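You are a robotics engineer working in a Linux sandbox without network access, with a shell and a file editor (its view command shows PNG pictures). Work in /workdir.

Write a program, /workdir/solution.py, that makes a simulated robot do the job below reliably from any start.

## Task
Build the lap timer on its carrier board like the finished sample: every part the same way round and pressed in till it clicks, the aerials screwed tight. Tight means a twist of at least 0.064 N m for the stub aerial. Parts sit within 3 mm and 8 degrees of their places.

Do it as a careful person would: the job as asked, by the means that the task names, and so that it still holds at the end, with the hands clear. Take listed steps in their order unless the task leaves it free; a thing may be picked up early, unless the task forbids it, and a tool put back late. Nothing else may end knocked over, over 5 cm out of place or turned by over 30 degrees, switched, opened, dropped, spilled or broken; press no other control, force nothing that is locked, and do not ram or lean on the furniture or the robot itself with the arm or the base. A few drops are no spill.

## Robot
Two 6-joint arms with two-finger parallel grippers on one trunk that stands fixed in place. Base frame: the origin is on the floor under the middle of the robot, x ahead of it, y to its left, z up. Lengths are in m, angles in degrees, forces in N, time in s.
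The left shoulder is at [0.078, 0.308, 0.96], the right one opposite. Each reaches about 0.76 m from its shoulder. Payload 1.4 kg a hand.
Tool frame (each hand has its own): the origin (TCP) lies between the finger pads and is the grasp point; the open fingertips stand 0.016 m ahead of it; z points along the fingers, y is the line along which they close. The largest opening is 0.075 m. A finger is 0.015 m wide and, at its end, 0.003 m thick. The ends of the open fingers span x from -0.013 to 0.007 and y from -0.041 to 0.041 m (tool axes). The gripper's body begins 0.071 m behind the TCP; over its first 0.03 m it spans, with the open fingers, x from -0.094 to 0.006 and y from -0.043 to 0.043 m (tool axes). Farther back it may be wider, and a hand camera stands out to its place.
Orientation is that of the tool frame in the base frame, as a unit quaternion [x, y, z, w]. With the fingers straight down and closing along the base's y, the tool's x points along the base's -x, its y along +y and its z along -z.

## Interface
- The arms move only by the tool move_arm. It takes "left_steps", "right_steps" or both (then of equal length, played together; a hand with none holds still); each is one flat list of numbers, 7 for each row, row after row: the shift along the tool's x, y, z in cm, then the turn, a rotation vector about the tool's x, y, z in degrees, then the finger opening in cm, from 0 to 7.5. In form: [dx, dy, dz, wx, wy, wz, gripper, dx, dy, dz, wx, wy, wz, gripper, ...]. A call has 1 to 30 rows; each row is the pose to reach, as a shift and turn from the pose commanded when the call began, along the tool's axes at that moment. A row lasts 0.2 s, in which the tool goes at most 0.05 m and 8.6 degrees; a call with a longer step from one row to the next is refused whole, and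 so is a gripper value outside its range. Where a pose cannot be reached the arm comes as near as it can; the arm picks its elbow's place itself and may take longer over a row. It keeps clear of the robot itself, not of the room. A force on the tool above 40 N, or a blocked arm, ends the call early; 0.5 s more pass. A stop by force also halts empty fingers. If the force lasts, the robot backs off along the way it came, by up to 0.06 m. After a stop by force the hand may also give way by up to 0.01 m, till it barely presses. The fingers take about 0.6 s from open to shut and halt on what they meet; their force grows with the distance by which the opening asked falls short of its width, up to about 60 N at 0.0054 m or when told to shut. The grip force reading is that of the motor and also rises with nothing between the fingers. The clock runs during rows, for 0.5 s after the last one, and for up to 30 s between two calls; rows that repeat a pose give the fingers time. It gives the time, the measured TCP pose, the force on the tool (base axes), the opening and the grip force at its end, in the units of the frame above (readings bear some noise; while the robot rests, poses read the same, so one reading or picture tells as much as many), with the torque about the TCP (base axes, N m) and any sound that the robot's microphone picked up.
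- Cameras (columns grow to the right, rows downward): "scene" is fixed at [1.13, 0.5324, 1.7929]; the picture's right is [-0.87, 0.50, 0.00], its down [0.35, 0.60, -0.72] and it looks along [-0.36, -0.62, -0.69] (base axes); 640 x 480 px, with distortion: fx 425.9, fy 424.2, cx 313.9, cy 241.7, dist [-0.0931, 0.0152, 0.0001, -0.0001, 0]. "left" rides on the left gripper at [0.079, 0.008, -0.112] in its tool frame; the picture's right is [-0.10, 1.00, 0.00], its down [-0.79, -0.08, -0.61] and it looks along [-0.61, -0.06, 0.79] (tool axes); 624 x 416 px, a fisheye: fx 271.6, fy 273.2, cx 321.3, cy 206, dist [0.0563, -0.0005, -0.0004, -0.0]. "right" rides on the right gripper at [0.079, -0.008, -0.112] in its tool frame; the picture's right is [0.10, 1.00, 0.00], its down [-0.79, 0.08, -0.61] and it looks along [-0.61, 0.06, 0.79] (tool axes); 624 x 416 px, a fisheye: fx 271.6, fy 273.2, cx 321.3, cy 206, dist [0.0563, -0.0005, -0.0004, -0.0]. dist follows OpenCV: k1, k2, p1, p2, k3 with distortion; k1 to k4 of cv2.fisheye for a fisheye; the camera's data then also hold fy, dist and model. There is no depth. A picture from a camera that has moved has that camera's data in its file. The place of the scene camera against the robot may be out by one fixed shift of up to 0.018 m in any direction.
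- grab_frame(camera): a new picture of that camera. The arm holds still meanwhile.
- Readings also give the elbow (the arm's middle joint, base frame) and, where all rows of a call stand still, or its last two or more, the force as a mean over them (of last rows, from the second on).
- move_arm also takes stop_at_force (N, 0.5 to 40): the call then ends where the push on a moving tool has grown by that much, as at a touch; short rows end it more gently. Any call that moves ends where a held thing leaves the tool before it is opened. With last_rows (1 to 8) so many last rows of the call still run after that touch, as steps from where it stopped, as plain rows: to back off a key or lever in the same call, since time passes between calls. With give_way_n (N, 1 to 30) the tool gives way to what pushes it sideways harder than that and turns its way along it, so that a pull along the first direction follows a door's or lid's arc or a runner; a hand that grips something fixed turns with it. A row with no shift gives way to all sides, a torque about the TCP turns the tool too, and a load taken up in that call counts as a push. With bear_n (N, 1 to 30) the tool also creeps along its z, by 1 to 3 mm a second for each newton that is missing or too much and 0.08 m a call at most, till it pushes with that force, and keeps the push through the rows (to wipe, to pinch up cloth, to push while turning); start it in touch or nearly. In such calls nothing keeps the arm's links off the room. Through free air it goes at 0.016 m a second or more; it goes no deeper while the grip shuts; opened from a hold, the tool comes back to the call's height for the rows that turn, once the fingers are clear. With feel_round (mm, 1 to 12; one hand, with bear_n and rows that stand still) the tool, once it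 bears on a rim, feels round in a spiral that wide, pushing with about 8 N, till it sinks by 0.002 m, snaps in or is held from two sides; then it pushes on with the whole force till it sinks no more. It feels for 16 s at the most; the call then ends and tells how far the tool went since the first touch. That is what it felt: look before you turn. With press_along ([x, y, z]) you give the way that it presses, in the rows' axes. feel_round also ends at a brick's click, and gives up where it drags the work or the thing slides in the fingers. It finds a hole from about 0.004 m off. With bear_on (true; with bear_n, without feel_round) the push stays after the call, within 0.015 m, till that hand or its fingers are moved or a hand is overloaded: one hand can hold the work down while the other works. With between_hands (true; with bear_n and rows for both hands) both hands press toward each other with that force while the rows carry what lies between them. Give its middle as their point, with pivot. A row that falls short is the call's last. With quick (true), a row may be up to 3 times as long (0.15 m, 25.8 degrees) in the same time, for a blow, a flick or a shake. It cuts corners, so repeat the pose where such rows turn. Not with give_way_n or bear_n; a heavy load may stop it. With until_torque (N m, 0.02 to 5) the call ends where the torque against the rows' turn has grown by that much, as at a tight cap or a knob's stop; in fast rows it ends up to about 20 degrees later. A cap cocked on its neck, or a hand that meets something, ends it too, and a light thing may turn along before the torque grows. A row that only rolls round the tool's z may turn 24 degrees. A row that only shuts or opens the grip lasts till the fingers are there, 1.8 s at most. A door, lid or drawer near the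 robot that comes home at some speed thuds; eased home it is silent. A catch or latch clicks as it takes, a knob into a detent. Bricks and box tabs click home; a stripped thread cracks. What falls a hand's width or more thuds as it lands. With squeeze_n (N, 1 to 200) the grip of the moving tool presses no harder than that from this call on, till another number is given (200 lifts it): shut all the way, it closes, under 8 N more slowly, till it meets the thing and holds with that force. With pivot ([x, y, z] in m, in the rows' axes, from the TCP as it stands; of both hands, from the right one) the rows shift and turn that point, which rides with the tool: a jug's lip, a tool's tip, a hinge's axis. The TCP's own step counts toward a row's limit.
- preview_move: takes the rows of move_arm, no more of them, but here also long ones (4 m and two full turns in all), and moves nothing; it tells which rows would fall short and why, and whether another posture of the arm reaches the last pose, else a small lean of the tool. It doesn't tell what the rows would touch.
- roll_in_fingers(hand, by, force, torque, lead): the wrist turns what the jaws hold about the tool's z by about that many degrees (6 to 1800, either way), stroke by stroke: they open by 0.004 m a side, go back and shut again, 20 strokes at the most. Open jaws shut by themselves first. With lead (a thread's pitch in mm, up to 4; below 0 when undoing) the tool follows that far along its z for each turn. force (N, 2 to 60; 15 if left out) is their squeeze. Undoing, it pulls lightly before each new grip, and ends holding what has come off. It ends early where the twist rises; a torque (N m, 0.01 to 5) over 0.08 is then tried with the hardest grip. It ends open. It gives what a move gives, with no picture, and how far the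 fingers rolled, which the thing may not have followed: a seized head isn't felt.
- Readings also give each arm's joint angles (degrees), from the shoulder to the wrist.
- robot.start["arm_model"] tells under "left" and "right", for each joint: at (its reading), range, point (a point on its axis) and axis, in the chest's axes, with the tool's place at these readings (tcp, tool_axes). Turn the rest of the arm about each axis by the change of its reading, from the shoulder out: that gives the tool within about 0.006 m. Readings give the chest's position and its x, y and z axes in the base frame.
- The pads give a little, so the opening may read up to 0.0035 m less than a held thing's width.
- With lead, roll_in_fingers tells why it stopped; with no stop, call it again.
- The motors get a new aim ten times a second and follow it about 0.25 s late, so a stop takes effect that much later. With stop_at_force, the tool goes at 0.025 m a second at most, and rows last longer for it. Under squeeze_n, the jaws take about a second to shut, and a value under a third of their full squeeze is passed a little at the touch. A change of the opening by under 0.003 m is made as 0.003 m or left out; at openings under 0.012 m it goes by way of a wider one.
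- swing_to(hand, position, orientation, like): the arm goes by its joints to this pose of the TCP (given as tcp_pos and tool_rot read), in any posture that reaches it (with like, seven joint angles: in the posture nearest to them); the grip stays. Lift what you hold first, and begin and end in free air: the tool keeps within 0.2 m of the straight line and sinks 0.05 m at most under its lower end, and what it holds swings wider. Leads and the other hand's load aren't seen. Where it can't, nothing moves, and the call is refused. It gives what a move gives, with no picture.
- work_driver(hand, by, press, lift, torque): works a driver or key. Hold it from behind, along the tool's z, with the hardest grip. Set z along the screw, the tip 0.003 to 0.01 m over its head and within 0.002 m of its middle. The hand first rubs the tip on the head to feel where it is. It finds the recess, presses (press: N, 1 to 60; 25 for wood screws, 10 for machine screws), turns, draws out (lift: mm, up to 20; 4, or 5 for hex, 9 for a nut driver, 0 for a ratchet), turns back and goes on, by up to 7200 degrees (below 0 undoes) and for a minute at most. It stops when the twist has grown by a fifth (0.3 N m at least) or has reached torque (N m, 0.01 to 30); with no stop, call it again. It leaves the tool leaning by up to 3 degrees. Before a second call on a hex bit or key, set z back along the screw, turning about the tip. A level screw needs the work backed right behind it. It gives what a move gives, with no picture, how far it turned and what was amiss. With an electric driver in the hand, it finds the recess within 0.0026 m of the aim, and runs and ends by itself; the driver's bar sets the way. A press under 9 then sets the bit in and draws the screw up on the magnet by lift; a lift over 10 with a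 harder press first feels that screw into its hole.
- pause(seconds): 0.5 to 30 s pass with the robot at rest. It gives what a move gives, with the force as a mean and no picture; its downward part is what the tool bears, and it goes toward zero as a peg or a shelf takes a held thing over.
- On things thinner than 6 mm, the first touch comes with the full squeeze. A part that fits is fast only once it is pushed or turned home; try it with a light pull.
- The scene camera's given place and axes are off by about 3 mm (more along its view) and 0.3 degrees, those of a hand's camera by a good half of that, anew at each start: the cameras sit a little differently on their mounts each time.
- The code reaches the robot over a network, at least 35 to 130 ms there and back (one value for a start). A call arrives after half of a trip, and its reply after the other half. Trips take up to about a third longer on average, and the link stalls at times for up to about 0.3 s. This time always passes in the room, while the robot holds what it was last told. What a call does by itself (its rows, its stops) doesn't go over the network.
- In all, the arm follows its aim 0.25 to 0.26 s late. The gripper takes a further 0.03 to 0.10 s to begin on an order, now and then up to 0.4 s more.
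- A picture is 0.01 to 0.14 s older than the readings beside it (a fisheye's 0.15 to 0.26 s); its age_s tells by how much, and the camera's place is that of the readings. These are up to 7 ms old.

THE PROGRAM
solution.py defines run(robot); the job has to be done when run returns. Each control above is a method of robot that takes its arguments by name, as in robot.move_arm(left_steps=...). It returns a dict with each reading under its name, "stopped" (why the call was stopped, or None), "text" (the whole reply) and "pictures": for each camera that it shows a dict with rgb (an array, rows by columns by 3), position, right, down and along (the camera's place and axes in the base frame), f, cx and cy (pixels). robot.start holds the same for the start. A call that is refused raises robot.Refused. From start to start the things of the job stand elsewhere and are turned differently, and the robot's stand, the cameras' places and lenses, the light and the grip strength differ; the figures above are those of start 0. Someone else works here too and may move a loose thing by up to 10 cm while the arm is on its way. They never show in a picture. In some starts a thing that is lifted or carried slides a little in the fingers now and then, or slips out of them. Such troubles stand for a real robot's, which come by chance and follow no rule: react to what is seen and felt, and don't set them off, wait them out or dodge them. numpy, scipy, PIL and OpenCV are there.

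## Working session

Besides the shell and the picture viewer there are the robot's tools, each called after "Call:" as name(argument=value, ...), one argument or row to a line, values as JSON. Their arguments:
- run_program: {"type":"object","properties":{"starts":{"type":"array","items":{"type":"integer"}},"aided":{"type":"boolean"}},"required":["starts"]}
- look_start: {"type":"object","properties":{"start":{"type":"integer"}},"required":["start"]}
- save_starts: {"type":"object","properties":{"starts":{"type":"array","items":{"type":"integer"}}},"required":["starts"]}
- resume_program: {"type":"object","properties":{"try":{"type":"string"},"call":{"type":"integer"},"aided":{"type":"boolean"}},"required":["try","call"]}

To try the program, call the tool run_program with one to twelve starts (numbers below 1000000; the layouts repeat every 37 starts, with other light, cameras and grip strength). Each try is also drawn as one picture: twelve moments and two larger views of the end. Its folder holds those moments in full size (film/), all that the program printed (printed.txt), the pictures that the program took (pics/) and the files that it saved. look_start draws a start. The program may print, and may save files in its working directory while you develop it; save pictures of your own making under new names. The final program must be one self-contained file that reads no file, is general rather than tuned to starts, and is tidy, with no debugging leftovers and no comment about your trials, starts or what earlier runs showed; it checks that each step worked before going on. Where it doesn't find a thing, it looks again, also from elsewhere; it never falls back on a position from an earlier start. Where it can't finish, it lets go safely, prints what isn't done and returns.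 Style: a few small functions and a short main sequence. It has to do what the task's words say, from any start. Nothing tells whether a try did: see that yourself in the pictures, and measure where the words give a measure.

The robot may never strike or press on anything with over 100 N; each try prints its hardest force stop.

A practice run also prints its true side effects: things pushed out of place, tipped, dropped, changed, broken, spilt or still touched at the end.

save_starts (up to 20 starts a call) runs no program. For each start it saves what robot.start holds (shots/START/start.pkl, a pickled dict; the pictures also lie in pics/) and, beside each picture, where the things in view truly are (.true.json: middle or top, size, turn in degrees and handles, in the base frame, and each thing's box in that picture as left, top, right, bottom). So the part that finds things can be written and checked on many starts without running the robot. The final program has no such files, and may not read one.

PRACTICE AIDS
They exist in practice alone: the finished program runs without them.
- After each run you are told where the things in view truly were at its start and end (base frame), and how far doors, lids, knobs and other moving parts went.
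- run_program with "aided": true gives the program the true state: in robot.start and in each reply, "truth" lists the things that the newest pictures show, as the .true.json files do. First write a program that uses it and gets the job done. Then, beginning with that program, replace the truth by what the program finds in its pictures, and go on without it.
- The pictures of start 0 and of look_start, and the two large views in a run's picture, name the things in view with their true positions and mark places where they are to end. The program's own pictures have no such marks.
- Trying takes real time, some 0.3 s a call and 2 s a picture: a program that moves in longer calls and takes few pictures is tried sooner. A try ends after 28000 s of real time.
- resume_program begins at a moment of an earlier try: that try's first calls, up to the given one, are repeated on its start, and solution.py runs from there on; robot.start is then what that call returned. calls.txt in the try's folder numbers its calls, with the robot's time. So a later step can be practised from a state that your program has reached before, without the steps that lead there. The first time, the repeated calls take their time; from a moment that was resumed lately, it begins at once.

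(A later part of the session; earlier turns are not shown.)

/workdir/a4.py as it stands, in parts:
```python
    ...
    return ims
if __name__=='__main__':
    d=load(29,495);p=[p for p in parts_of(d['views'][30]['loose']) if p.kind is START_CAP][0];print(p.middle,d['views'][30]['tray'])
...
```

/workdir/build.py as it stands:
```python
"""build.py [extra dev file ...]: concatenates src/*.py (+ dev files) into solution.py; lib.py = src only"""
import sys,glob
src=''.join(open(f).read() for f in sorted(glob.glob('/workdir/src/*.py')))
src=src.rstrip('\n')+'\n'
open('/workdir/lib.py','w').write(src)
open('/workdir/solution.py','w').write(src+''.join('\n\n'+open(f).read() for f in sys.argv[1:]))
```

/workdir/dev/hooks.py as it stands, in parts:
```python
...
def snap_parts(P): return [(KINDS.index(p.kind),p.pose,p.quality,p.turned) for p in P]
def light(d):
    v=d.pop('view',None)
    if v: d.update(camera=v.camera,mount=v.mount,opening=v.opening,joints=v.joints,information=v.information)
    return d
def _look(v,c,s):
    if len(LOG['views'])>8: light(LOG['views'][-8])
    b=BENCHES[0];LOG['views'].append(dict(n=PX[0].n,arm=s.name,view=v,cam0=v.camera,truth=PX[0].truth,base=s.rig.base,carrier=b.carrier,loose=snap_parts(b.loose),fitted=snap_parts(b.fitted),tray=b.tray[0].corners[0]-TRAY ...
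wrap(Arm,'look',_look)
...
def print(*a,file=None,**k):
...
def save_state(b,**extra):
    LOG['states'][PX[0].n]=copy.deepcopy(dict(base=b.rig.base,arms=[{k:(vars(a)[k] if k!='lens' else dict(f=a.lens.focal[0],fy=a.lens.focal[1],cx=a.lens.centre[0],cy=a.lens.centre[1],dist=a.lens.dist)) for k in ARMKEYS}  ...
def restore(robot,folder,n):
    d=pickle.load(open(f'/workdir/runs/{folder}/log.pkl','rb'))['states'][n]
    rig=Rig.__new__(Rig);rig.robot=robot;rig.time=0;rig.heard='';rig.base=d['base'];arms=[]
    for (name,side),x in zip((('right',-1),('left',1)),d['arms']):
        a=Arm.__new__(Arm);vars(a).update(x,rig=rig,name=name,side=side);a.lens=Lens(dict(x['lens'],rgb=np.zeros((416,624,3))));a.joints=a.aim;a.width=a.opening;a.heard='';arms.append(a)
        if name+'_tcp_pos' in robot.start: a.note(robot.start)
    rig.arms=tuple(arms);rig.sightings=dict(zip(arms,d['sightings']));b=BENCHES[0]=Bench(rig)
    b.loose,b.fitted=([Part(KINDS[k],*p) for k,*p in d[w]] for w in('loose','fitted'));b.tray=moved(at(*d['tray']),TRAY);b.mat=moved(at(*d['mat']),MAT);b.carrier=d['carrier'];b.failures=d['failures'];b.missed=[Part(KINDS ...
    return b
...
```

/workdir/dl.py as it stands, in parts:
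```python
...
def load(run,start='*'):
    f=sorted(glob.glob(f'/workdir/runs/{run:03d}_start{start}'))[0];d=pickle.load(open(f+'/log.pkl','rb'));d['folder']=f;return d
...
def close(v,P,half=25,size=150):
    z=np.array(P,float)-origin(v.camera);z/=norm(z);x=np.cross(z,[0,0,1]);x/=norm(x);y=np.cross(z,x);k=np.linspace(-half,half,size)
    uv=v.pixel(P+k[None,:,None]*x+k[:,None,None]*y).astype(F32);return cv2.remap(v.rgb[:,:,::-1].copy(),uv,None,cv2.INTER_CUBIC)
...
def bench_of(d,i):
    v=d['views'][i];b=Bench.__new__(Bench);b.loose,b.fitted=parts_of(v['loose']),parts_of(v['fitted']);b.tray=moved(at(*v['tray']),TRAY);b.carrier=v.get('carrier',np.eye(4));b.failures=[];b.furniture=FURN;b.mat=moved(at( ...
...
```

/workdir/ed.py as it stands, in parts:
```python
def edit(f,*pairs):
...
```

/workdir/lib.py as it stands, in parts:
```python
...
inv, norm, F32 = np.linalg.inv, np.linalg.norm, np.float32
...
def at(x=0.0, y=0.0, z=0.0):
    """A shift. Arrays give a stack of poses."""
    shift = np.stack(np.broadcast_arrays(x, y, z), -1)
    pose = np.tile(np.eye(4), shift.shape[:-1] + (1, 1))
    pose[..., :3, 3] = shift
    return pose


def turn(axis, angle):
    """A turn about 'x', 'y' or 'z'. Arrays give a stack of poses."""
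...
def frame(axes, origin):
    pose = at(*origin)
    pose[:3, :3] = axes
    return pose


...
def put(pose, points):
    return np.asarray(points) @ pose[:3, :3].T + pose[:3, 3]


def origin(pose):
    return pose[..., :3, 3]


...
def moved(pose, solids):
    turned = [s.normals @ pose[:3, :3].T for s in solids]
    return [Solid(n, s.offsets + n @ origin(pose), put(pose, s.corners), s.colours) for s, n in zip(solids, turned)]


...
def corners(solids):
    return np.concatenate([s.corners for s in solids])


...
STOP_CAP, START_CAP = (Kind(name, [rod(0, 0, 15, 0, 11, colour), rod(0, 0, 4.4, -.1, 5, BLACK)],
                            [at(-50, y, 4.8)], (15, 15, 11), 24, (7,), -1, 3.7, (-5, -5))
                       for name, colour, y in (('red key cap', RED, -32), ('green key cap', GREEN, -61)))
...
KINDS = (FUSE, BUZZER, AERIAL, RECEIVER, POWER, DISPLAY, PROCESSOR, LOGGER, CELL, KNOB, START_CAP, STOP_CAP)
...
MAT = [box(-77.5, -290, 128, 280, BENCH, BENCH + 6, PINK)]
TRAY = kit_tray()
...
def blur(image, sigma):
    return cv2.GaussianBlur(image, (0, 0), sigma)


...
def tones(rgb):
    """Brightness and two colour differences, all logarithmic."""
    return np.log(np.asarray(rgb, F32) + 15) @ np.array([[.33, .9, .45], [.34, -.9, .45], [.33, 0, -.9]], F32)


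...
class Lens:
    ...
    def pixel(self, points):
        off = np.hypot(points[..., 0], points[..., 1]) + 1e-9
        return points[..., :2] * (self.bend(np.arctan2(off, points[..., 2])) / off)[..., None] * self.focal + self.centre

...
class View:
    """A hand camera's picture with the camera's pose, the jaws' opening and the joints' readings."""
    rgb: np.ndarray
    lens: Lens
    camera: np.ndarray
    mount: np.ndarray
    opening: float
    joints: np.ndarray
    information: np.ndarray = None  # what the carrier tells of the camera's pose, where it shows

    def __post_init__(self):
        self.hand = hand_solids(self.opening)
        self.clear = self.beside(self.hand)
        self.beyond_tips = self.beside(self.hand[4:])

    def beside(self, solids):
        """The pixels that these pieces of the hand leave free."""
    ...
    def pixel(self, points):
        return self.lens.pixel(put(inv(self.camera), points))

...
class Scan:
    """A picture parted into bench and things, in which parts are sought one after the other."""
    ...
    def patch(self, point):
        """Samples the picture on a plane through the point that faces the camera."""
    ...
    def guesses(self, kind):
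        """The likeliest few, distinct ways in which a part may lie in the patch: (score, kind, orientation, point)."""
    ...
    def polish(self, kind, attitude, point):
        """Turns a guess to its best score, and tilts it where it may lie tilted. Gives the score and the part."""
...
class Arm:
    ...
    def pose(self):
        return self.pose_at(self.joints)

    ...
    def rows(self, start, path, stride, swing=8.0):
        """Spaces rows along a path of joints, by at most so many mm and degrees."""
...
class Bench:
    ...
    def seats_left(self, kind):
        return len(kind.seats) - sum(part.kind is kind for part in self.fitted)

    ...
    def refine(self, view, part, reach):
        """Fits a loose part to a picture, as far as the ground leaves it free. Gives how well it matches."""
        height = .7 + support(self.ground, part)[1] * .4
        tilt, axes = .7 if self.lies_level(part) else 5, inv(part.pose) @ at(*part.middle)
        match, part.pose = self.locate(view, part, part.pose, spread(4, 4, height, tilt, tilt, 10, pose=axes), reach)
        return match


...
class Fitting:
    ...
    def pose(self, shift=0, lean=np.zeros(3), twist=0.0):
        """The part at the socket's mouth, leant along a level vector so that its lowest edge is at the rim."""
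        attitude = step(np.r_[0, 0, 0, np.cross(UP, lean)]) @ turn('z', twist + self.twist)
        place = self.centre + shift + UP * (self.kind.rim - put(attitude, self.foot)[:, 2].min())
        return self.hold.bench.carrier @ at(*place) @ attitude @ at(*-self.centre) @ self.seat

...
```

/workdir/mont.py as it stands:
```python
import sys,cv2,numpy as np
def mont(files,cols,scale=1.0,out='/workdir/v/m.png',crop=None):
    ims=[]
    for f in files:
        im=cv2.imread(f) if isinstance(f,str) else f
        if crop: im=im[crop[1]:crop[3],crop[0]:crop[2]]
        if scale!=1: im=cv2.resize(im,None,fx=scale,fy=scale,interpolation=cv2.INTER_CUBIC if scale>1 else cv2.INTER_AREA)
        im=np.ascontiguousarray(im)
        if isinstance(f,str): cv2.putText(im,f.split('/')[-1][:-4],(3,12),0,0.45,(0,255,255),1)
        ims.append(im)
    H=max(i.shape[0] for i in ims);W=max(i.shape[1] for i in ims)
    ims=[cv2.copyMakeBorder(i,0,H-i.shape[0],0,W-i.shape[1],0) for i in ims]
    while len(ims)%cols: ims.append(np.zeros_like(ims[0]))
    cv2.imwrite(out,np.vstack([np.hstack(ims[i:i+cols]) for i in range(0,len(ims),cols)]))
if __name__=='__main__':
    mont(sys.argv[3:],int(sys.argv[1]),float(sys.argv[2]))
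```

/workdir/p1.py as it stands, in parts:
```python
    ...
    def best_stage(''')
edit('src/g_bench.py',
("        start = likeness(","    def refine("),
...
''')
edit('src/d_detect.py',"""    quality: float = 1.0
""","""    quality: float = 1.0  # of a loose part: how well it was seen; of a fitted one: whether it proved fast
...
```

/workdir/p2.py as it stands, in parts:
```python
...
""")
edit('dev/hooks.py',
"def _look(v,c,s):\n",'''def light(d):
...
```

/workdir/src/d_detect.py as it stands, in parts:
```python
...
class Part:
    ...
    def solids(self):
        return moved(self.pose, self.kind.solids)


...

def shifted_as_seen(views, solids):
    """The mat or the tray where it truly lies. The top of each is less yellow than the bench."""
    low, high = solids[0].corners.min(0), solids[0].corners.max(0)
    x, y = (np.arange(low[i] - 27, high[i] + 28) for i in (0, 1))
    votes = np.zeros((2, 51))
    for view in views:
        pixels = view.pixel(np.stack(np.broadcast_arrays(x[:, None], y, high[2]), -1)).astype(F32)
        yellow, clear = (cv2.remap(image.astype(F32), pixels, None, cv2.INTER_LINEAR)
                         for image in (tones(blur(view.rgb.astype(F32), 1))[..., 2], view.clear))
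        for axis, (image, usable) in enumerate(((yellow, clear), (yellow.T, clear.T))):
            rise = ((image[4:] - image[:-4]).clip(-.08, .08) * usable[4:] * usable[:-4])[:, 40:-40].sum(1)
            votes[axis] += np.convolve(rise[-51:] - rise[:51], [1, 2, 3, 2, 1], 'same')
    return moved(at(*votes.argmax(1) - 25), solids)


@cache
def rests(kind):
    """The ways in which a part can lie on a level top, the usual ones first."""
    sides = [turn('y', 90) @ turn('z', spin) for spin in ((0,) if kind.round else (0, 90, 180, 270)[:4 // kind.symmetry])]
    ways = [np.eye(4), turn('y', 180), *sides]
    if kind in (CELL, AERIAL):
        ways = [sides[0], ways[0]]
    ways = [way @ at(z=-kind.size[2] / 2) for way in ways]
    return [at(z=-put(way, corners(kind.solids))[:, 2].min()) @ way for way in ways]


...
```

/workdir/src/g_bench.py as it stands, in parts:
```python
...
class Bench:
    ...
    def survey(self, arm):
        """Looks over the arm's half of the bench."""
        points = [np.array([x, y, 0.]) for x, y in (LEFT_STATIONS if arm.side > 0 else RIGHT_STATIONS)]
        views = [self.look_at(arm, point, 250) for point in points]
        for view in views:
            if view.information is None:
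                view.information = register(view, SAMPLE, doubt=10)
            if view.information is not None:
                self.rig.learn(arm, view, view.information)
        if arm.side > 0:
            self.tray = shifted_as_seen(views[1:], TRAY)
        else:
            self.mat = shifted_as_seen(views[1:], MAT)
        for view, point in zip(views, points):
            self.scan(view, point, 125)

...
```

View /workdir/v/m.png

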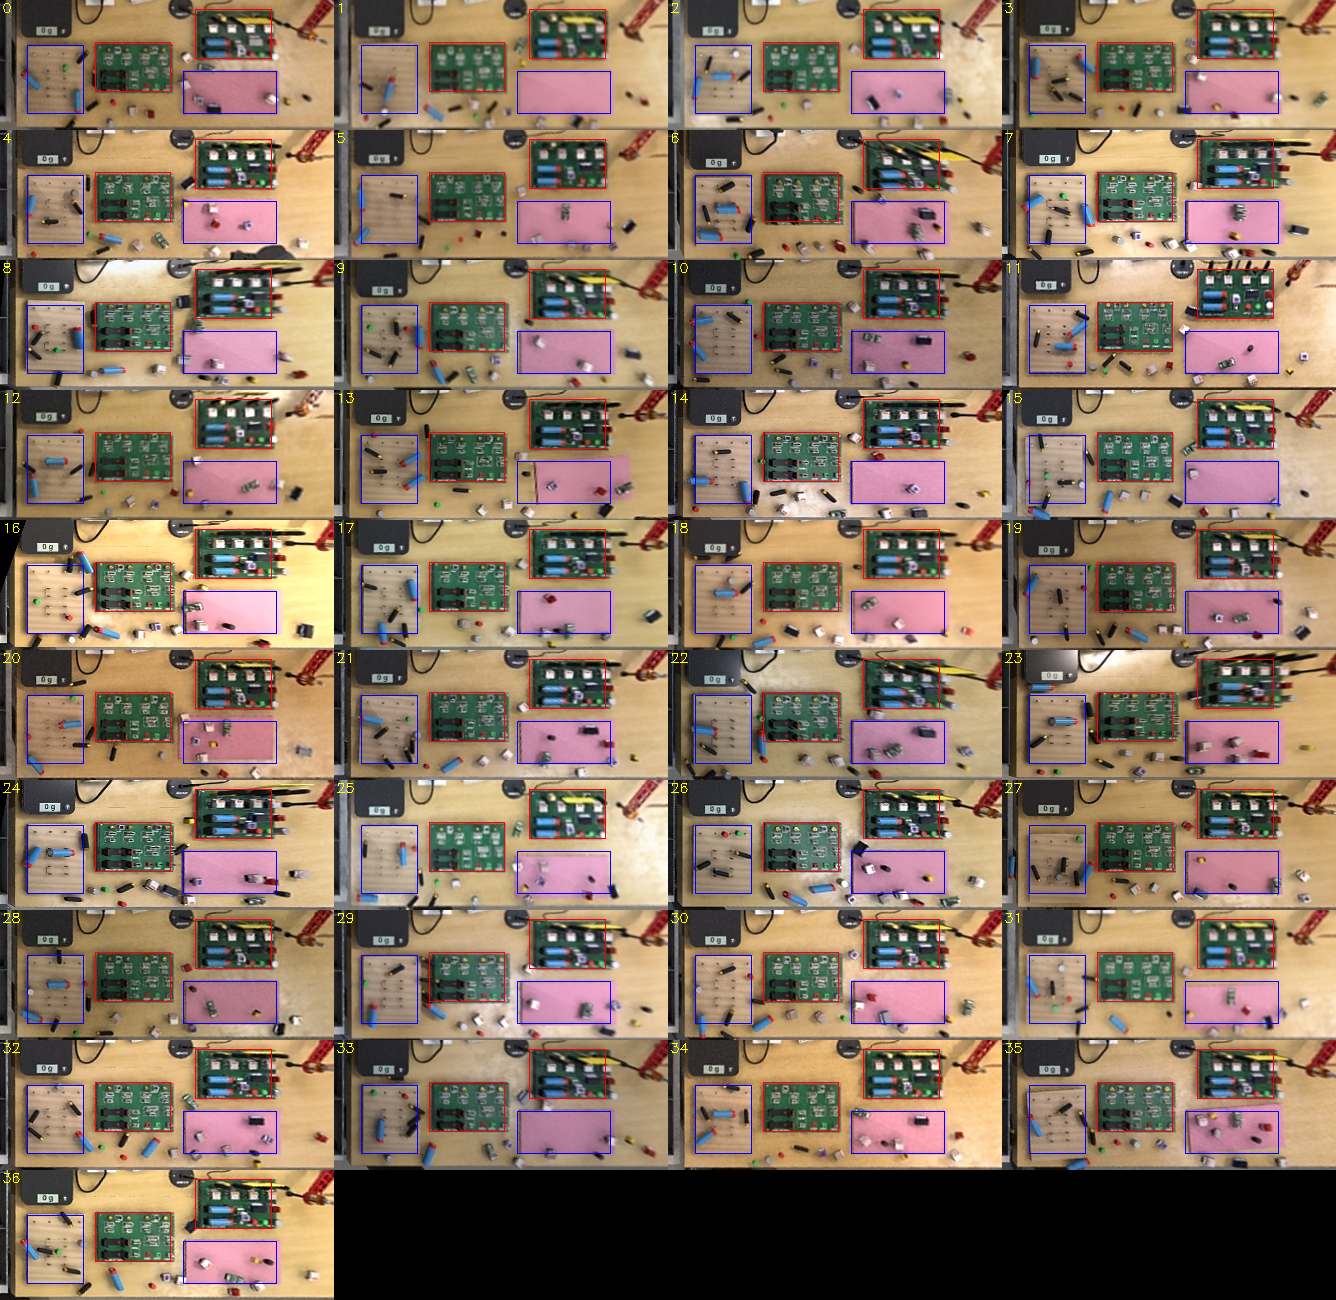

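```bash
cd /workdir; export OMP_NUM_THREADS=1 OPENBLAS_NUM_THREADS=1; cat ed.py; grep -n "def bench_of" -A2 dl.py | cut -c1-600; cat > p3.py <<'EOF'
from ed import edit
edit('src/d_detect.py',('def shifted_as_seen','@cache\ndef rests'),'''def placed_as_seen(views, solids):
    """The mat or the tray where it truly lies. The top of each is less yellow than the bench."""
    low, high = solids[0].corners.min(0), solids[0].corners.max(0)
    middle, half, reach = np.r_[(low + high)[:2] / 2, high[2]], (high - low) / 2, 70
    x, y = (np.arange(-int(side) - 16 - reach, int(side) + 17 + reach) for side in half[:2])
    grid, edges = np.stack(np.broadcast_arrays(x[:, None], y, 0), -1), 0
    for view in views:
        yellow, clear = (cv2.remap(image.astype(F32), view.pixel(grid + middle).astype(F32), None, cv2.INTER_LINEAR)
                         for image in (tones(blur(view.rgb.astype(F32), 1))[..., 2], view.clear))
        edges = edges + np.dstack(np.gradient(yellow)).clip(-.02, .02) * clear[..., None]
    fits = []
    for yaw in range(-10, 11):
        outside = (abs(put(turn('z', -yaw), grid[reach:-reach, reach:-reach])) - half)[..., :2].max(2).clip(-2, 2)
        _, score, _, place = cv2.minMaxLoc(cv2.matchTemplate(edges, np.dstack(np.gradient(F32(outside))), cv2.TM_CCORR))
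        fits.append((score, place[1] - reach, place[0] - reach, yaw))
    _, x, y, yaw = max(fits)
    return moved(at(x, y) @ at(*middle) @ turn('z', yaw) @ at(*-middle), solids)


@cache
def rests''')
edit('src/g_bench.py','self.tray = shifted_as_seen','self.tray = placed_as_seen','self.mat = shifted_as_seen','self.mat = placed_as_seen')
EOF
cp src/d_detect.py /tmp/d.py; python p3.py; diff /tmp/d.py src/d_detect.py | head -50
```

```text
def edit(f,*pairs):
    s=open(f).read()
    for a,b in zip(pairs[::2],pairs[1::2]):
        if isinstance(a,tuple):
            i=s.index(a[0]);j=s.index(a[1],i) if a[1] else len(s);s=s[:i]+b+s[j:]
        else:
            assert s.count(a)==1,(a,s.count(a));s=s.replace(a,b)
    open(f,'w').write(s)
42:def bench_of(d,i):
43-    v=d['views'][i];b=Bench.__new__(Bench);b.loose,b.fitted=parts_of(v['loose']),parts_of(v['fitted']);b.tray=moved(at(*v['tray']),TRAY);b.carrier=v.get('carrier',np.eye(4));b.failures=[];b.furniture=FURN;b.mat=moved(at(*v.get('mat',(0,0,0))),MAT);b.rig=type('R',(),{})();b.update();return b
44-def fitpics(d,fits,half=22,size=130):
44c44
< def shifted_as_seen(views, solids):
---
> def placed_as_seen(views, solids):
47,48c47,49
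<     x, y = (np.arange(low[i] - 27, high[i] + 28) for i in (0, 1))
<     votes = np.zeros((2, 51))
---
>     middle, half, reach = np.r_[(low + high)[:2] / 2, high[2]], (high - low) / 2, 70
>     x, y = (np.arange(-int(side) - 16 - reach, int(side) + 17 + reach) for side in half[:2])
>     grid, edges = np.stack(np.broadcast_arrays(x[:, None], y, 0), -1), 0
50,51c51
<         pixels = view.pixel(np.stack(np.broadcast_arrays(x[:, None], y, high[2]), -1)).astype(F32)
<         yellow, clear = (cv2.remap(image.astype(F32), pixels, None, cv2.INTER_LINEAR)
---
>         yellow, clear = (cv2.remap(image.astype(F32), view.pixel(grid + middle).astype(F32), None, cv2.INTER_LINEAR)
53,56c53,60
<         for axis, (image, usable) in enumerate(((yellow, clear), (yellow.T, clear.T))):
<             rise = ((image[4:] - image[:-4]).clip(-.08, .08) * usable[4:] * usable[:-4])[:, 40:-40].sum(1)
<             votes[axis] += np.convolve(rise[-51:] - rise[:51], [1, 2, 3, 2, 1], 'same')
<     return moved(at(*votes.argmax(1) - 25), solids)
---
>         edges = edges + np.dstack(np.gradient(yellow)).clip(-.02, .02) * clear[..., None]
>     fits = []
>     for yaw in range(-10, 11):
>         outside = (abs(put(turn('z', -yaw), grid[reach:-reach, reach:-reach])) - half)[..., :2].max(2).clip(-2, 2)
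>         _, score, _, place = cv2.minMaxLoc(cv2.matchTemplate(edges, np.dstack(np.gradient(F32(outside))), cv2.TM_CCORR))
>         fits.append((score, place[1] - reach, place[0] - reach, yaw))
>     _, x, y, yaw = max(fits)
>     return moved(at(x, y) @ at(*middle) @ turn('z', yaw) @ at(*-middle), solids)
59a64
> def rests@cache
```

```bash
cd /workdir; export OMP_NUM_THREADS=1 OPENBLAS_NUM_THREADS=1; python - <<'EOF'
from ed import edit
edit('src/d_detect.py','@cache\ndef rests@cache\ndef rests','@cache\ndef rests')
edit('dev/hooks.py',"tray=b.tray[0].corners[0]-TRAY[0].corners[0],mat=b.mat[0].corners[0]-MAT[0].corners[0]))","tray=pose_of(b.tray,TRAY),mat=pose_of(b.mat,MAT)))",
"tray=b.tray[0].corners[0]-TRAY[0].corners[0],mat=b.mat[0].corners[0]-MAT[0].corners[0],extra","tray=pose_of(b.tray,TRAY),mat=pose_of(b.mat,MAT),extra",
"b.tray=moved(at(*d['tray']),TRAY);b.mat=moved(at(*d['mat']),MAT)","b.tray,b.mat=(moved(d[k] if d[k].ndim>1 else at(*d[k]),S) for k,S in(('tray',TRAY),('mat',MAT)))",
"def light(d):","""def pose_of(new,old):
    a,b=new[0].corners,old[0].corners;R=Rotation.align_vectors(a-a.mean(0),b-b.mean(0))[0].as_matrix();return frame(R,a.mean(0)-R@b.mean(0))
def light(d):""")
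edit('dl.py',"b.tray=moved(at(*v['tray']),TRAY)","P=lambda x:x if np.ndim(x)>1 else at(*x);b.missed=[];b.tray=moved(P(v['tray']),TRAY)","moved(at(*v.get('mat',(0,0,0))),MAT)","moved(P(v.get('mat',(0,0,0))),MAT)")
EOF
python build.py; cat > a7.py <<'EOF'
from dl import *
import time
def pose_of(new,old):
    a,b=new[0].corners,old[0].corners;R=Rotation.align_vectors(a-a.mean(0),b-b.mean(0))[0].as_rotvec(degrees=True);return np.r_[(a.mean(0)-b.mean(0))[:2],R[2]].round().astype(int)
for f in sorted(glob.glob('runs/02[5-9]_*/log.pkl')):
    d=pickle.load(open(f,'rb'));d['folder']=f[:-8];n=len(d['views']);st=int(f.split('start')[1].split('/')[0].split('_')[0])
    if len(glob.glob(d['folder']+'/pics/*.png'))-3!=n or n<21: continue
    t=time.time();m=placed_as_seen([view(d,i) for i in (6,7,8,9)],MAT);tr=placed_as_seen([view(d,i) for i in (16,17,18)],TRAY)
    print(st%37,st,pose_of(m,MAT),pose_of(tr,TRAY),d['views'][20].get('mat',0),d['views'][20]['tray'],'%.1f'%(time.time()-t))
EOF
python a7.py | sort -n
```

```text
0 0 [0 0 0] [ 3 -1  0] 0 [ 4. -1.  0.] 0.9
0 37 [0 0 0] [ 3 -1  0] [ 0. -1.  0.] [ 3. -1.  0.] 0.9
1 1 [0 0 0] [11  8  1] 0 [11.  8.  0.] 0.8
2 2 [0 0 0] [ 2 -2 -1] 0 [ 2. -1.  0.] 0.8
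2 483 [1 0 0] [ 2 -1 -1] [1. 0. 0.] [ 2. -1.  0.] 0.8
2 76 [0 0 0] [ 2 -1 -1] [0. 0. 0.] [ 2. -1.  0.] 0.8
3 114 [0 0 0] [10  4  0] [0. 0. 0.] [10.  4.  0.] 0.9
3 3 [0 0 0] [10  4  0] 0 [11.  5.  0.] 0.9
4 4 [10 10 -1] [ 3 -1  0] 0 [ 2. -1.  0.] 0.8
5 153 [1 0 0] [ 2 -3 -1] [ 0. -1.  0.] [ 2. -3.  0.] 1.0
5 5 [1 0 0] [ 1 -4 -2] 0 [ 3. -4.  0.] 0.9
6 191 [0 0 0] [ 1 -1 -1] [0. 0. 0.] [ 1. -1.  0.] 0.9
6 6 [0 0 0] [ 1 -1 -1] 0 [3. 0. 0.] 0.8
7 7 [ 0 -1  0] [2 1 0] 0 [3. 1. 0.] 0.9
9 231 [0 0 0] [ 2 -1 -1] [ 1. -1.  0.] [ 2. -1.  0.] 0.8
9 490 [1 0 0] [ 1 -2 -1] [1. 0. 0.] [ 1. -2.  0.] 0.8
9 9 [1 0 0] [ 2 -1 -1] 0 [1. 0. 0.] 0.9
10 10 [3 3 0] [ 2 -1  0] 0 [ 1. -1.  0.] 0.9
12 493 [ 0 -1  0] [2 0 0] [ 0. -1.  0.] [2. 0. 0.] 0.8
13 494 [ 11 -53   4] [ 1 -2  0] [ 7. -8.  0.] [ 1. -2.  0.] 0.8
14 14 [ 0 -1  0] [2 0 0] 0 [4. 0. 0.] 0.8
14 495 [ 0 -1  0] [0 0 0] [ 0. -1.  0.] [0. 0. 0.] 0.8
16 349 [ 0 -1  0] [ 1 -1  0] [ 0. -1.  0.] [2. 0. 0.] 0.8
16 497 [ 0 -1  0] [ 1 -4 -1] [ 0. -1.  0.] [ 1. -4.  0.] 0.8
22 503 [0 0 0] [2 0 0] [0. 0. 0.] [2. 0. 0.] 0.8
23 23 [0 0 0] [ 2 -1  0] 0 [ 2. -2.  0.] 0.8
23 504 [0 0 0] [ 3 -1  0] [ 0. -1.  0.] [ 3. -1.  0.] 0.8
27 434 [0 0 0] [-24  -2  -1] [0. 0. 0.] [-23.  -2.   0.] 0.9
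27 508 [0 0 0] [-24  -2  -1] [0. 0. 0.] [-23.  -3.   0.] 0.8
30 511 [0 0 0] [ 2 -2 -1] [0. 0. 0.] [ 3. -2.  0.] 0.8
34 515 [0 0 0] [2 0 0] [0. 0. 0.] [2. 0. 0.] 0.9
35 516 [10 -7  5] [-12   4   5] [14. -8.  0.] [-12.   0.   0.] 0.9
```

```bash
cd /workdir; export OMP_NUM_THREADS=1 OPENBLAS_NUM_THREADS=1; cat > a8.py <<'EOF'
from dl import *
import sys,lib
def debug(run,st,i,P,radius=125,centre=None):
    d=load(run,st);b=bench_of(d,i);V=view(d,i);V.information=d['views'][i]['information'];P=np.array(P,float)
    S=Scan(b,V);kinds=[k for k in KINDS if b.seats_left(k)]
    S.patch(P);G=sorted((g for k in kinds for g in S.guesses(k)),key=lambda g:-g[0])
    print('==',st,i,'dist %.0f'%norm(origin(V.camera)-P),'info',V.information is not None)
    for g in G[:6]:
        s,p=S.polish(*g[1:]);q=p.quality;m=b.refine(V,p,3);print('  %s rough %.0f score %.0f q %.2f m %.2f'%(p.kind.name,g[0],s,q,m),p.middle,'up %.1f'%p.pose[2,2])
    ims=[close(V,P,40,200)]
    for a in (S.thing,S.known):
        W=View(np.repeat((a*255).astype(np.uint8)[...,None],3,2),V.lens,V.camera,V.mount,V.opening,V.joints);ims.append(close(W,P,40,200))
    return ims
if __name__=='__main__':
    mont(debug(29,511,112,[69,-145,-5])+debug(29,511,122,[69,-145,-5])+debug(29,511,124,[69,-145,-5])+debug(29,511,5,[69,-145,-5])+debug(29,493,33,[79,163,-6])+debug(29,493,31,[79,163,-6])+debug(29,493,18,[79,163,-6]),6)
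EOF
python a8.py
```

```text
== 511 112 dist 193 info True
  logger rough 100 score 102 q 0.43 m 0.65 [  68.28 -143.84   -6.02] up 1.0
  logger rough 86 score 87 q 0.40 m 0.38 [  65.05 -146.93   -5.08] up 1.0
  video receiver rough 82 score 82 q 0.30 m 0.49 [  69.11 -143.77   -4.18] up 1.0
  logger rough 81 score 83 q 0.38 m 0.42 [  70.72 -141.07   -5.47] up 1.0
  video receiver rough 77 score 77 q 0.27 m 0.37 [  69.08 -146.69   -4.17] up 1.0
  video receiver rough 77 score 80 q 0.26 m 0.55 [  68.26 -141.53   -4.11] up 1.0
== 511 122 dist 273 info True
  video receiver rough 123 score 121 q 0.43 m 0.42 [  66.52 -142.28   -4.08] up 1.0
  video receiver rough 119 score 116 q 0.43 m 0.55 [  67.6  -147.38   -4.07] up 1.0
  video receiver rough 107 score 106 q 0.35 m 0.39 [  65.44 -144.12   -4.09] up 1.0
  logger rough 106 score 107 q 0.48 m 0.60 [  67.52 -143.75   -5.29] up 1.0
  video receiver rough 105 score 103 q 0.36 m 0.39 [  66.19 -142.42   -4.15] up 1.0
  logger rough 96 score 95 q 0.44 m 0.46 [  70.31 -140.84   -5.13] up 1.0
== 511 124 dist 286 info False
  video receiver rough 109 score 109 q 0.43 m 0.48 [  66.09 -146.23   -4.08] up 1.0
  video receiver rough 105 score 101 q 0.35 m 0.24 [  64.25 -151.74   -4.12] up 1.0
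  video receiver rough 99 score 98 q 0.34 m 0.31 [  62.93 -146.41   -4.11] up 1.0
  logger rough 94 score 95 q 0.41 m 0.70 [  67.25 -147.27   -5.3 ] up 1.0
  video receiver rough 89 score 100 q 0.36 m 0.19 [  61.68 -148.36   -4.15] up 1.0
  logger rough 86 score 89 q 0.41 m 0.40 [  64.04 -148.32   -5.12] up 1.0
== 511 5 dist 297 info True
  menu knob rough 114 score 111 q 0.58 m 0.53 [  61.12 -145.34   -3.46] up 1.0
  video receiver rough 100 score 100 q 0.39 m 0.41 [  66.74 -144.28   -4.06] up 1.0
  video receiver rough 99 score 98 q 0.35 m 0.18 [  63.86 -146.63   -4.11] up 1.0
  video receiver rough 87 score 88 q 0.30 m 0.30 [  63.43 -145.12   -4.1 ] up 1.0
  video receiver rough 81 score 95 q 0.33 m 0.20 [  64.3  -148.49   -4.05] up 1.0
  menu knob rough 77 score 100 q 0.53 m 0.43 [  58.96 -146.68   -1.79] up 0.0
== 493 33 dist 289 info True
  red key cap rough 11 score 15 q 0.24 m 0.69 [ 75.64 161.6   -4.3 ] up -0.0
  red key cap rough 11 score 15 q 0.24 m 0.69 [ 75.62 161.6   -4.3 ] up 0.0
  red key cap rough 7 score 13 q 0.14 m 0.81 [ 75.05 160.91  -4.32] up 0.0
  fuse rough 0 score -6 q -0.05 m 0.28 [ 73.96 160.91  -5.7 ] up 0.0
  fuse rough 0 score -39 q -0.26 m 0.38 [ 77.69 163.01  -5.69] up 0.0
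  fuse rough 0 score -35 q -0.24 m 0.37 [ 78.56 163.51  -5.67] up 0.0
== 493 31 dist 307 info False
  processor rough 12 score 15 q 0.04 m -0.04 [ 78.92 182.75  -0.64] up -0.0
  stub aerial rough 11 score 10 q 0.04 m 0.02 [ 77.92 182.43  -5.21] up -0.0
  stub aerial rough 10 score 11 q 0.04 m 0.10 [ 76.81 180.56  -5.29] up -0.0
  red key cap rough 8 score 10 q 0.10 m 0.61 [ 77.04 164.99  -4.28] up 0.0
  red key cap rough 8 score 10 q 0.10 m 0.61 [ 77.09 165.48  -4.29] up 0.0
  red key cap rough 7 score 10 q 0.11 m 0.59 [ 76.58 165.64  -4.29] up 0.0
== 493 18 dist 305 info True
  red key cap rough 7 score 12 q 0.18 m 0.65 [ 74.49 160.87  -4.31] up -0.0
  red key cap rough 7 score 12 q 0.18 m 0.65 [ 74.51 160.88  -4.31] up 0.0
  menu knob rough 3 score 15 q 0.11 m 0.41 [ 77.09 159.65  -1.84] up -0.0
  menu knob rough 3 score 15 q 0.11 m 0.42 [ 77.18 159.64  -1.84] up 0.0
  green key cap rough 1 score 5 q 0.08 m -0.03 [ 77.52 160.59  -4.29] up -0.0
  green key cap rough 1 score 5 q 0.08 m -0.03 [ 77.49 160.53  -4.29] up 0.0
```

View /workdir/v/m.png

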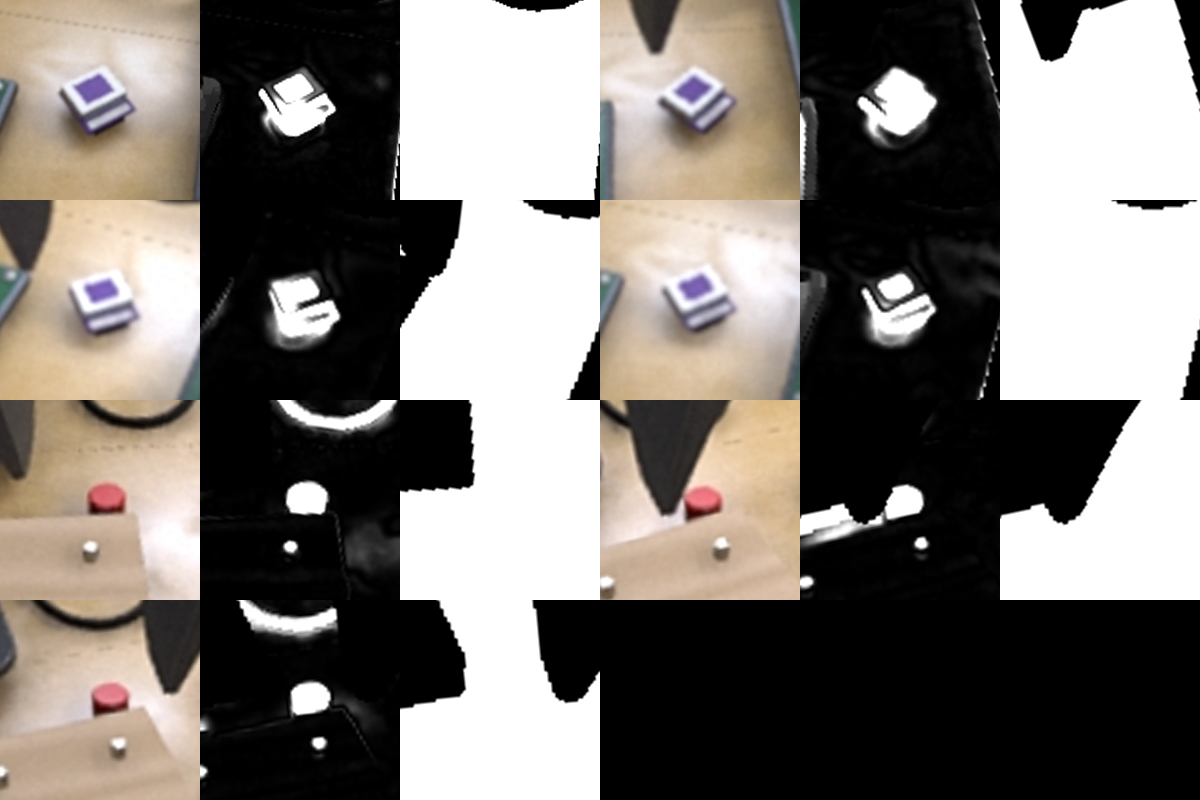

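```bash
cd /workdir; cat ev2.py | cut -c1-250; ls -la ev*.pkl
```

```text
# collects rival hypotheses with features, and their correctness
from ev import *
import lib
def best_part(self,point,kinds):
    self.patch(point);plane=self.plane
    guesses=sorted(((*g,kind) for kind in kinds for g in self.guesses(kind)),key=lambda g:-g[0]);results=[]
    for score,attitude,shift,kind in guesses[:8]:
        if score>max(.5*guesses[0][0],12):
            self.plane=plane;results.append(self.polish(kind,attitude,shift))
    if not results: return None
    results.sort(key=lambda r:-r[0]);RIV.append(results);return results[0][1]
lib.Scan.best_part=best_part;RIV=[]
def verdict(p,T):
    q=sorted([t for t in T if norm((p.middle-t[1])[:2])<18],key=lambda t:norm(p.middle-t[1]))
    if not q: return 'none',None
    k,m,t=q[0];tilt=np.degrees(np.arccos(np.clip(p.pose[2,2],-1,1)))
    if p.kind is not k: return 'kind',k.name
    if k is not CELL and min(abs(tilt-t['tilt']),abs(180-tilt-t['tilt']) if t['tilt']==90 else 999)>25: return 'tilt',k.name
    if k.symmetry==1 and t['tilt']<45 and abs((np.degrees(np.arctan2(p.pose[1,0],p.pose[0,0]))-t['yaw']-90+180)%360-180)>15: return 'yaw',k.name
    return 'ok',k.name
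def one(x):
    run,st,S=x;d=load(run,st);out=[];TB=np.round((-d['base'][:2,3])/50)*50+[1.5,0]
    for n,(i,c) in enumerate(S):
        if n<9: i=i-(4-n if n<5 else 8-n)
        rad=125 if n<9 else 60
        if not d['views'][i]['truth']: continue
        v=view(d,i);b=bench_of(d,S[n][0] if n>=9 else min(S[8][0]+1,len(d['views'])-1));b.fitted=bench_of(d,i).fitted;b.loose=[];b.update_skyline=lambda:0
        RIV.clear();b.scan(v,c,rad);truth=d['views'][i]['truth'];b.loose=[]
        T=[(NAMES[t['name']],np.multiply(t['centre'],1e3)-[*TB,771.6],t) for t in truth if t['name'] in NAMES]
        for res in list(RIV):
            if not v.shows(res[0][1].solids): continue
            rows=[]
            for score,p in res:
                p0=p.pose;m,pose=b.locate(v,p,p.pose,spread(3,3,2,4,4,10,pose=inv(p.pose)@at(*p.middle)),3);q=Part(p.kind,pose)
                rows.append(dict(kind=KINDS.index(p.kind),score=score,q=p.quality,m=m,p0=p0,pose=pose,v=verdict(q,T)))
            out.append(dict(run=run,st=st,i=i,rad=rad,full=len(truth)>=16,rows=rows))
    return out
if __name__=='__main__':
    R=sum(Pool(2).map(one,jobs([int(a) for a in sys.argv[1:] if a.isdigit()]),1),[]);pickle.dump(R,open('ev2.pkl','wb'));print(len(R))
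-rw-r--r-- 1 agent agent 1519724 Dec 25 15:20 ev.pkl
-rw-r--r-- 1 agent agent 1912884 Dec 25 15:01 ev2.pkl
```

```bash
cd /workdir; cat ev.py | cut -c1-250
```

```text
from dl import *
from multiprocessing import Pool
import re,sys
def jobs(runs):
    J=[]
    for r in runs:
        for f in sorted(glob.glob(f'/workdir/runs/{r:03d}_start*')):
            st=f.split('start')[-1]
            if not glob.glob(f+'/log.pkl'): continue
            S=[(int(m.group(1)),np.array(m.group(2).split(),float)) for m in re.finditer(r'scan v(\d+) \[([^\]]*)\]',open(f+'/trace.txt').read())]
            J.append((r,st,S))
    return J
def one(x):
    run,st,S=x;d=load(run,st);out=[];TB=np.round((-d['base'][:2,3])/50)*50+[1.5,0];seen=set()
    k=0;V=[view(d,i) for i in range(S[4][0]-3,S[4][0]+1)];mat=shifted_as_seen(V,MAT);tray=shifted_as_seen([view(d,i) for i in range(S[8][0]-2,S[8][0]+1)],TRAY);print(st,(mat[0].corners[0]-MAT[0].corners[0])[:2],(tray[0].corners[0]-TRAY[0].corners[0])
    for n,(i,c) in enumerate(S):
        if n<9: i=i-(4-n if n<5 else 8-n)
        rad=125 if n<9 else 60
        if not d['views'][i]['truth'] or (n<9 and 'close' in sys.argv) : continue
        v=view(d,i);b=bench_of(d,S[n][0] if n>=9 else min(S[8][0]+1,len(d['views'])-1));b.fitted=bench_of(d,i).fitted;b.loose=[];b.mat=mat;b.tray=tray;v.information=d['views'][i]['information']
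        b.scan(v,c,rad);P=b.loose;truth=d['views'][i]['truth']
        T=[(NAMES[t['name']],np.multiply(t['centre'],1e3)-[*TB,771.6],t) for t in truth if t['name'] in NAMES]
        T=[t for t in T if abs(t[1][0])>73 or abs(t[1][1])>113];used=set()
        for k,m,t in T:
            q=[p for p in P if norm((p.middle-m)[:2])<16];px=v.pixel(m+np.array([[a,b,0] for a in(-14,14) for b in(-14,14)])).astype(int)
            vis=(px>=0).all() and (px<[624,416]).all() and v.clear[px[:,1],px[:,0]].all()
            q.sort(key=lambda p:norm(p.middle-m));tag=f'{run}/{st}'
            if q:
                p=q[0];used.add(p);tilt=np.degrees(np.arccos(np.clip(p.pose[2,2],-1,1)))
                if p.kind is not k: r='kind:'+p.kind.name
                elif k is not CELL and min(abs(tilt-t['tilt']),abs(180-tilt-t['tilt']) if t['tilt']==90 else 999)>25: r=f"tilt {tilt:.0f} vs {t['tilt']}"
                elif k.symmetry==1 and t['tilt']<45 and abs((np.degrees(np.arctan2(p.pose[1,0],p.pose[0,0]))-t['yaw']-90+180)%360-180)>15: r='yaw'
                elif abs(p.middle[2]-m[2])>3.2: r='z%.0f'%(p.middle[2]-m[2])
                else: r='ok'
                out.append((tag,i,k.name,r,vis,p.quality,close(v,m,35,96),close(drawn(v,[(p.kind.solids,p.pose)]),m,35,96),rad) if r!='ok' else (tag,i,k.name,r,vis,p.quality,0,0,rad))
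            elif vis and norm((m-c)[:2])<rad-15:
                Sc=Scan(b,v);out.append((tag,i,k.name,'miss',vis,0,close(v,m,35,96),close(View(np.uint8(np.dstack([Sc.thing*255]*3)),v.lens,v.camera,v.mount,v.opening,v.joints),m,35,96),rad))
        for p in P:
            if p not in used and not(p.kind in(STOP_CAP,START_CAP,KNOB,AERIAL) and len(truth)>=16 and p.quality>.2 and (abs(p.middle[0])>73 or abs(p.middle[1])>113)): out.append((tag,i,p.kind.name,'extra',True,p.quality,close(v,p.middle,35,96),close(
    return out
if __name__=='__main__':
    R=sum(Pool(2).map(one,jobs([int(a) for a in sys.argv[1:] if a.isdigit()]),1),[]);ims=[];pickle.dump(R,open('ev.pkl','wb'))
    for k in KINDS:
        q=[r[5] for r in R if r[2]==k.name and r[3]=='ok' and r[4]];print(k.name[:8],len(q),np.percentile(q,[0,10,50]) if q else '',end='; ')
    for r in sorted(R,key=lambda r:(r[3][:1],r[2])):
        if r[3]!='ok':
            im=np.vstack(r[6:8]);cv2.putText(im,f'{r[0][3:]}.{r[1]} {r[2][:7]}',(1,10),0,.36,(255,0,0),1);cv2.putText(im,f'{r[3][:11]} {r[5]:.2f}',(1,106),0,.36,(0,0,255),1);ims.append(im)
    print(len(ims));mont(ims[:70],14)
```

```bash
cd /workdir; export OMP_NUM_THREADS=1 OPENBLAS_NUM_THREADS=1; cat > a9.py <<'EOF'
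from dl import *
import re
def held_cases(kind):
    """(d, view index, expected pose by the planned grasp) for each look at a held part"""
    out=[]
    for f in sorted(glob.glob('runs/029_*/log.pkl')):
        d=pickle.load(open(f,'rb'));d['folder']=f[:-8];G=None
        F=[x for x in d['fits'] if KINDS[x['kind']] is kind and x['view']>=20];seen=set()
        for x in F:
            i=x['view'];v=d['views'][i]
            if i in seen: continue
            seen.add(i)
            if not 12<v['opening']<max(kind.size[:2])+1: G=None;continue
            tool=v['camera']@inv(v['mount'])
            first=G is None
            if first: G=inv(x['guess'])@tool
            out.append((d,i,tool@inv(G),G,first))
    return out
if __name__=='__main__':
  for kind in (START_CAP,STOP_CAP):
    C=held_cases(kind);print(kind.name,len(C));rows=[]
    for d,i,P,G,first in C:
        V=view(d,i);e=origin(inv(P)@V.camera);e[2]=0;e/=norm(e)
        s=lambda p:map_coordinates(np.dstack([blur(V.rgb.astype(F32),1)]),np.c_[np.tile(V.pixel(put(P,p))[::-1],(3,1)),range(3)].T,order=1).round()
        if first or len(rows)%3==0: print(d['folder'][-3:],i,first,'pitch %.0f'%np.degrees(np.arcsin(-(P@G)[2,0])),'top',s(e*3+[0,0,11]),s(-e*3+[0,0,11]),'side',s(e*7.5+[0,0,5.5]),'med',np.median(V.rgb[V.clear],0))
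        rows.append(1)
EOF
python a9.py | awk 'NR%2==1' | head -60
```

```text
green key cap 175
483 29 False pitch 8 top [22. 71. 31.] [15. 53. 22.] side [22. 68. 29.] med [162. 134. 101.]
483 35 False pitch 12 top [22. 71. 30.] [14. 48. 20.] side [ 37. 107.  47.] med [149. 134. 102.]
490 28 False pitch -9 top [ 51. 143.  69.] [28. 80. 38.] side [ 56. 166.  79.] med [194. 176. 151.]
490 36 False pitch 1 top [19. 65. 29.] [11. 40. 17.] side [30. 74. 34.] med [146. 142. 127.]
490 42 False pitch 2 top [22. 72. 34.] [13. 45. 20.] side [39. 63. 30.] med [151. 150. 134.]
490 48 True pitch -1 top [32. 96. 42.] [27. 81. 36.] side [ 71. 135.  60.] med [182. 149. 119.]
490 53 False pitch 6 top [ 34. 100.  44.] [23. 72. 30.] side [25. 83. 36.] med [119. 108.  92.]
490 59 False pitch 18 top [27. 82. 35.] [23. 69. 28.] side [23. 74. 32.] med [118. 112.  96.]
490 64 False pitch 11 top [32. 91. 40.] [33. 85. 41.] side [39. 99. 44.] med [176. 143. 106.]
490 69 False pitch 18 top [39. 82. 43.] [42. 78. 45.] side [ 36. 108.  46.] med [172. 152. 117.]
493 28 False pitch 40 top [ 88. 104.  89.] [ 89. 105.  90.] side [22. 65. 25.] med [155. 147. 120.]
494 30 True pitch -1 top [26. 90. 43.] [16. 61. 28.] side [ 49. 122.  59.] med [134. 124. 122.]
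494 35 False pitch 7 top [ 39. 107.  56.] [26. 72. 37.] side [ 41. 135.  62.] med [149. 142. 116.]
494 40 False pitch 26 top [52. 83. 62.] [56. 82. 66.] side [27. 84. 36.] med [131. 134. 122.]
497 27 False pitch -15 top [ 50. 150.  72.] [ 38. 110.  53.] side [31. 79. 49.] med [149. 135. 113.]
503 27 False pitch -19 top [26. 83. 32.] [20. 63. 24.] side [ 49. 141.  57.] med [176. 151. 113.]
503 32 False pitch 29 top [40. 69. 40.] [17. 36. 17.] side [14. 52. 18.] med [124. 117.  95.]
503 38 False pitch 30 top [38. 66. 39.] [16. 36. 16.] side [15. 54. 19.] med [123. 116.  94.]
503 45 True pitch -0 top [31. 89. 37.] [22. 62. 27.] side [ 60. 133.  52.] med [146. 133. 113.]
503 49 True pitch 25 top [ 67. 115.  65.] [23. 59. 23.] side [ 49. 117.  48.] med [213. 154. 127.]
503 55 True pitch 14 top [ 65. 118.  69.] [33. 47. 37.] side [150. 141. 115.] med [207. 154. 113.]
503 59 False pitch 24 top [ 59. 105.  62.] [29. 47. 33.] side [30. 73. 32.] med [167. 132.  97.]
503 65 False pitch 22 top [ 77. 131.  82.] [38. 61. 42.] side [31. 79. 32.] med [197. 155. 114.]
503 73 False pitch 20 top [167. 171. 147.] [21. 28. 16.] side [34. 95. 37.] med [169. 155. 123.]
503 79 False pitch 21 top [159. 161. 140.] [19. 23. 14.] side [27. 80. 31.] med [154. 141. 112.]
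503 85 True pitch -30 top [ 40. 106.  47.] [28. 80. 34.] side [ 91. 117.  64.] med [146. 126.  92.]
503 93 True pitch -5 top [27. 87. 36.] [ 3. 17.  3.] side [136. 129. 104.] med [184. 137. 120.]
503 97 True pitch -30 top [ 44. 111.  52.] [28. 79. 37.] side [143. 136.  86.] med [155. 143. 111.]
503 104 False pitch 46 top [81. 99. 77.] [ 92. 100.  87.] side [28. 72. 29.] med [119. 124.  98.]
503 110 False pitch 46 top [69. 85. 66.] [79. 87. 75.] side [23. 62. 25.] med [104. 108.  86.]
504 26 True pitch 40 top [100. 129. 111.] [117. 151. 128.] side [18. 57. 25.] med [97. 92. 90.]
504 31 False pitch 53 top [ 66. 110.  74.] [ 83. 137.  93.] side [13. 35. 14.] med [158. 145. 117.]
508 26 True pitch -1 top [ 6. 33. 12.] [ 3. 22.  7.] side [33. 72. 35.] med [112. 104.  91.]
508 32 True pitch -2 top [20. 72. 33.] [14. 56. 25.] side [37. 85. 41.] med [101. 101.  95.]
508 36 False pitch -6 top [ 7. 35. 14.] [ 5. 26.  9.] side [25. 68. 31.] med [105. 103.  90.]
508 42 False pitch -5 top [ 6. 31. 11.] [ 4. 23.  8.] side [18. 60. 27.] med [98. 96. 83.]
508 51 True pitch 19 top [42. 76. 54.] [41. 71. 52.] side [33. 98. 44.] med [81. 79. 78.]
511 26 True pitch -1 top [18. 64. 29.] [12. 49. 22.] side [44. 98. 44.] med [131. 112. 100.]
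511 30 True pitch -1 top [14. 54. 23.] [ 9. 38. 16.] side [51. 94. 52.] med [182. 141. 120.]
511 37 False pitch 16 top [77. 95. 81.] [ 98. 112. 103.] side [14. 55. 23.] med [127. 126. 111.]
515 28 False pitch 13 top [37. 98. 49.] [30. 77. 40.] side [ 35. 107.  49.] med [158. 145. 117.]
516 46 False pitch -5 top [ 41. 118.  54.] [27. 80. 36.] side [26. 86. 38.] med [153. 130.  99.]
483 64 True pitch -1 top [86. 15. 12.] [65. 10.  9.] side [147.  38.  25.] med [105. 106.  93.]
490 72 True pitch -10 top [117.  26.  24.] [70. 12. 11.] side [164.  71.  60.] med [197. 172. 150.]
494 44 True pitch 15 top [132.  84.  91.] [124.  83.  90.] side [122.  26.  23.] med [143. 130. 120.]
495 41 True pitch 34 top [88. 69. 76.] [94. 81. 88.] side [89. 17. 14.] med [83. 83. 84.]
497 31 True pitch 27 top [146.  41.  39.] [70. 30. 31.] side [149.  32.  25.] med [141. 131. 107.]
504 37 True pitch 34 top [148. 118. 128.] [161. 127. 138.] side [78. 15. 13.] med [98. 92. 93.]
508 56 True pitch -1 top [93. 30. 30.] [81. 36. 36.] side [95. 30. 21.] med [99. 98. 92.]
511 62 True pitch 34 top [98. 45. 48.] [111.  65.  68.] side [109.  22.  16.] med [141. 131. 109.]
515 31 True pitch -10 top [158.  33.  31.] [122.  26.  22.] side [199.  80.  56.] med [143. 137. 111.]
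516 49 True pitch -10 top [125.  25.  23.] [77. 12. 10.] side [144.  78.  51.] med [97. 95. 85.]
```

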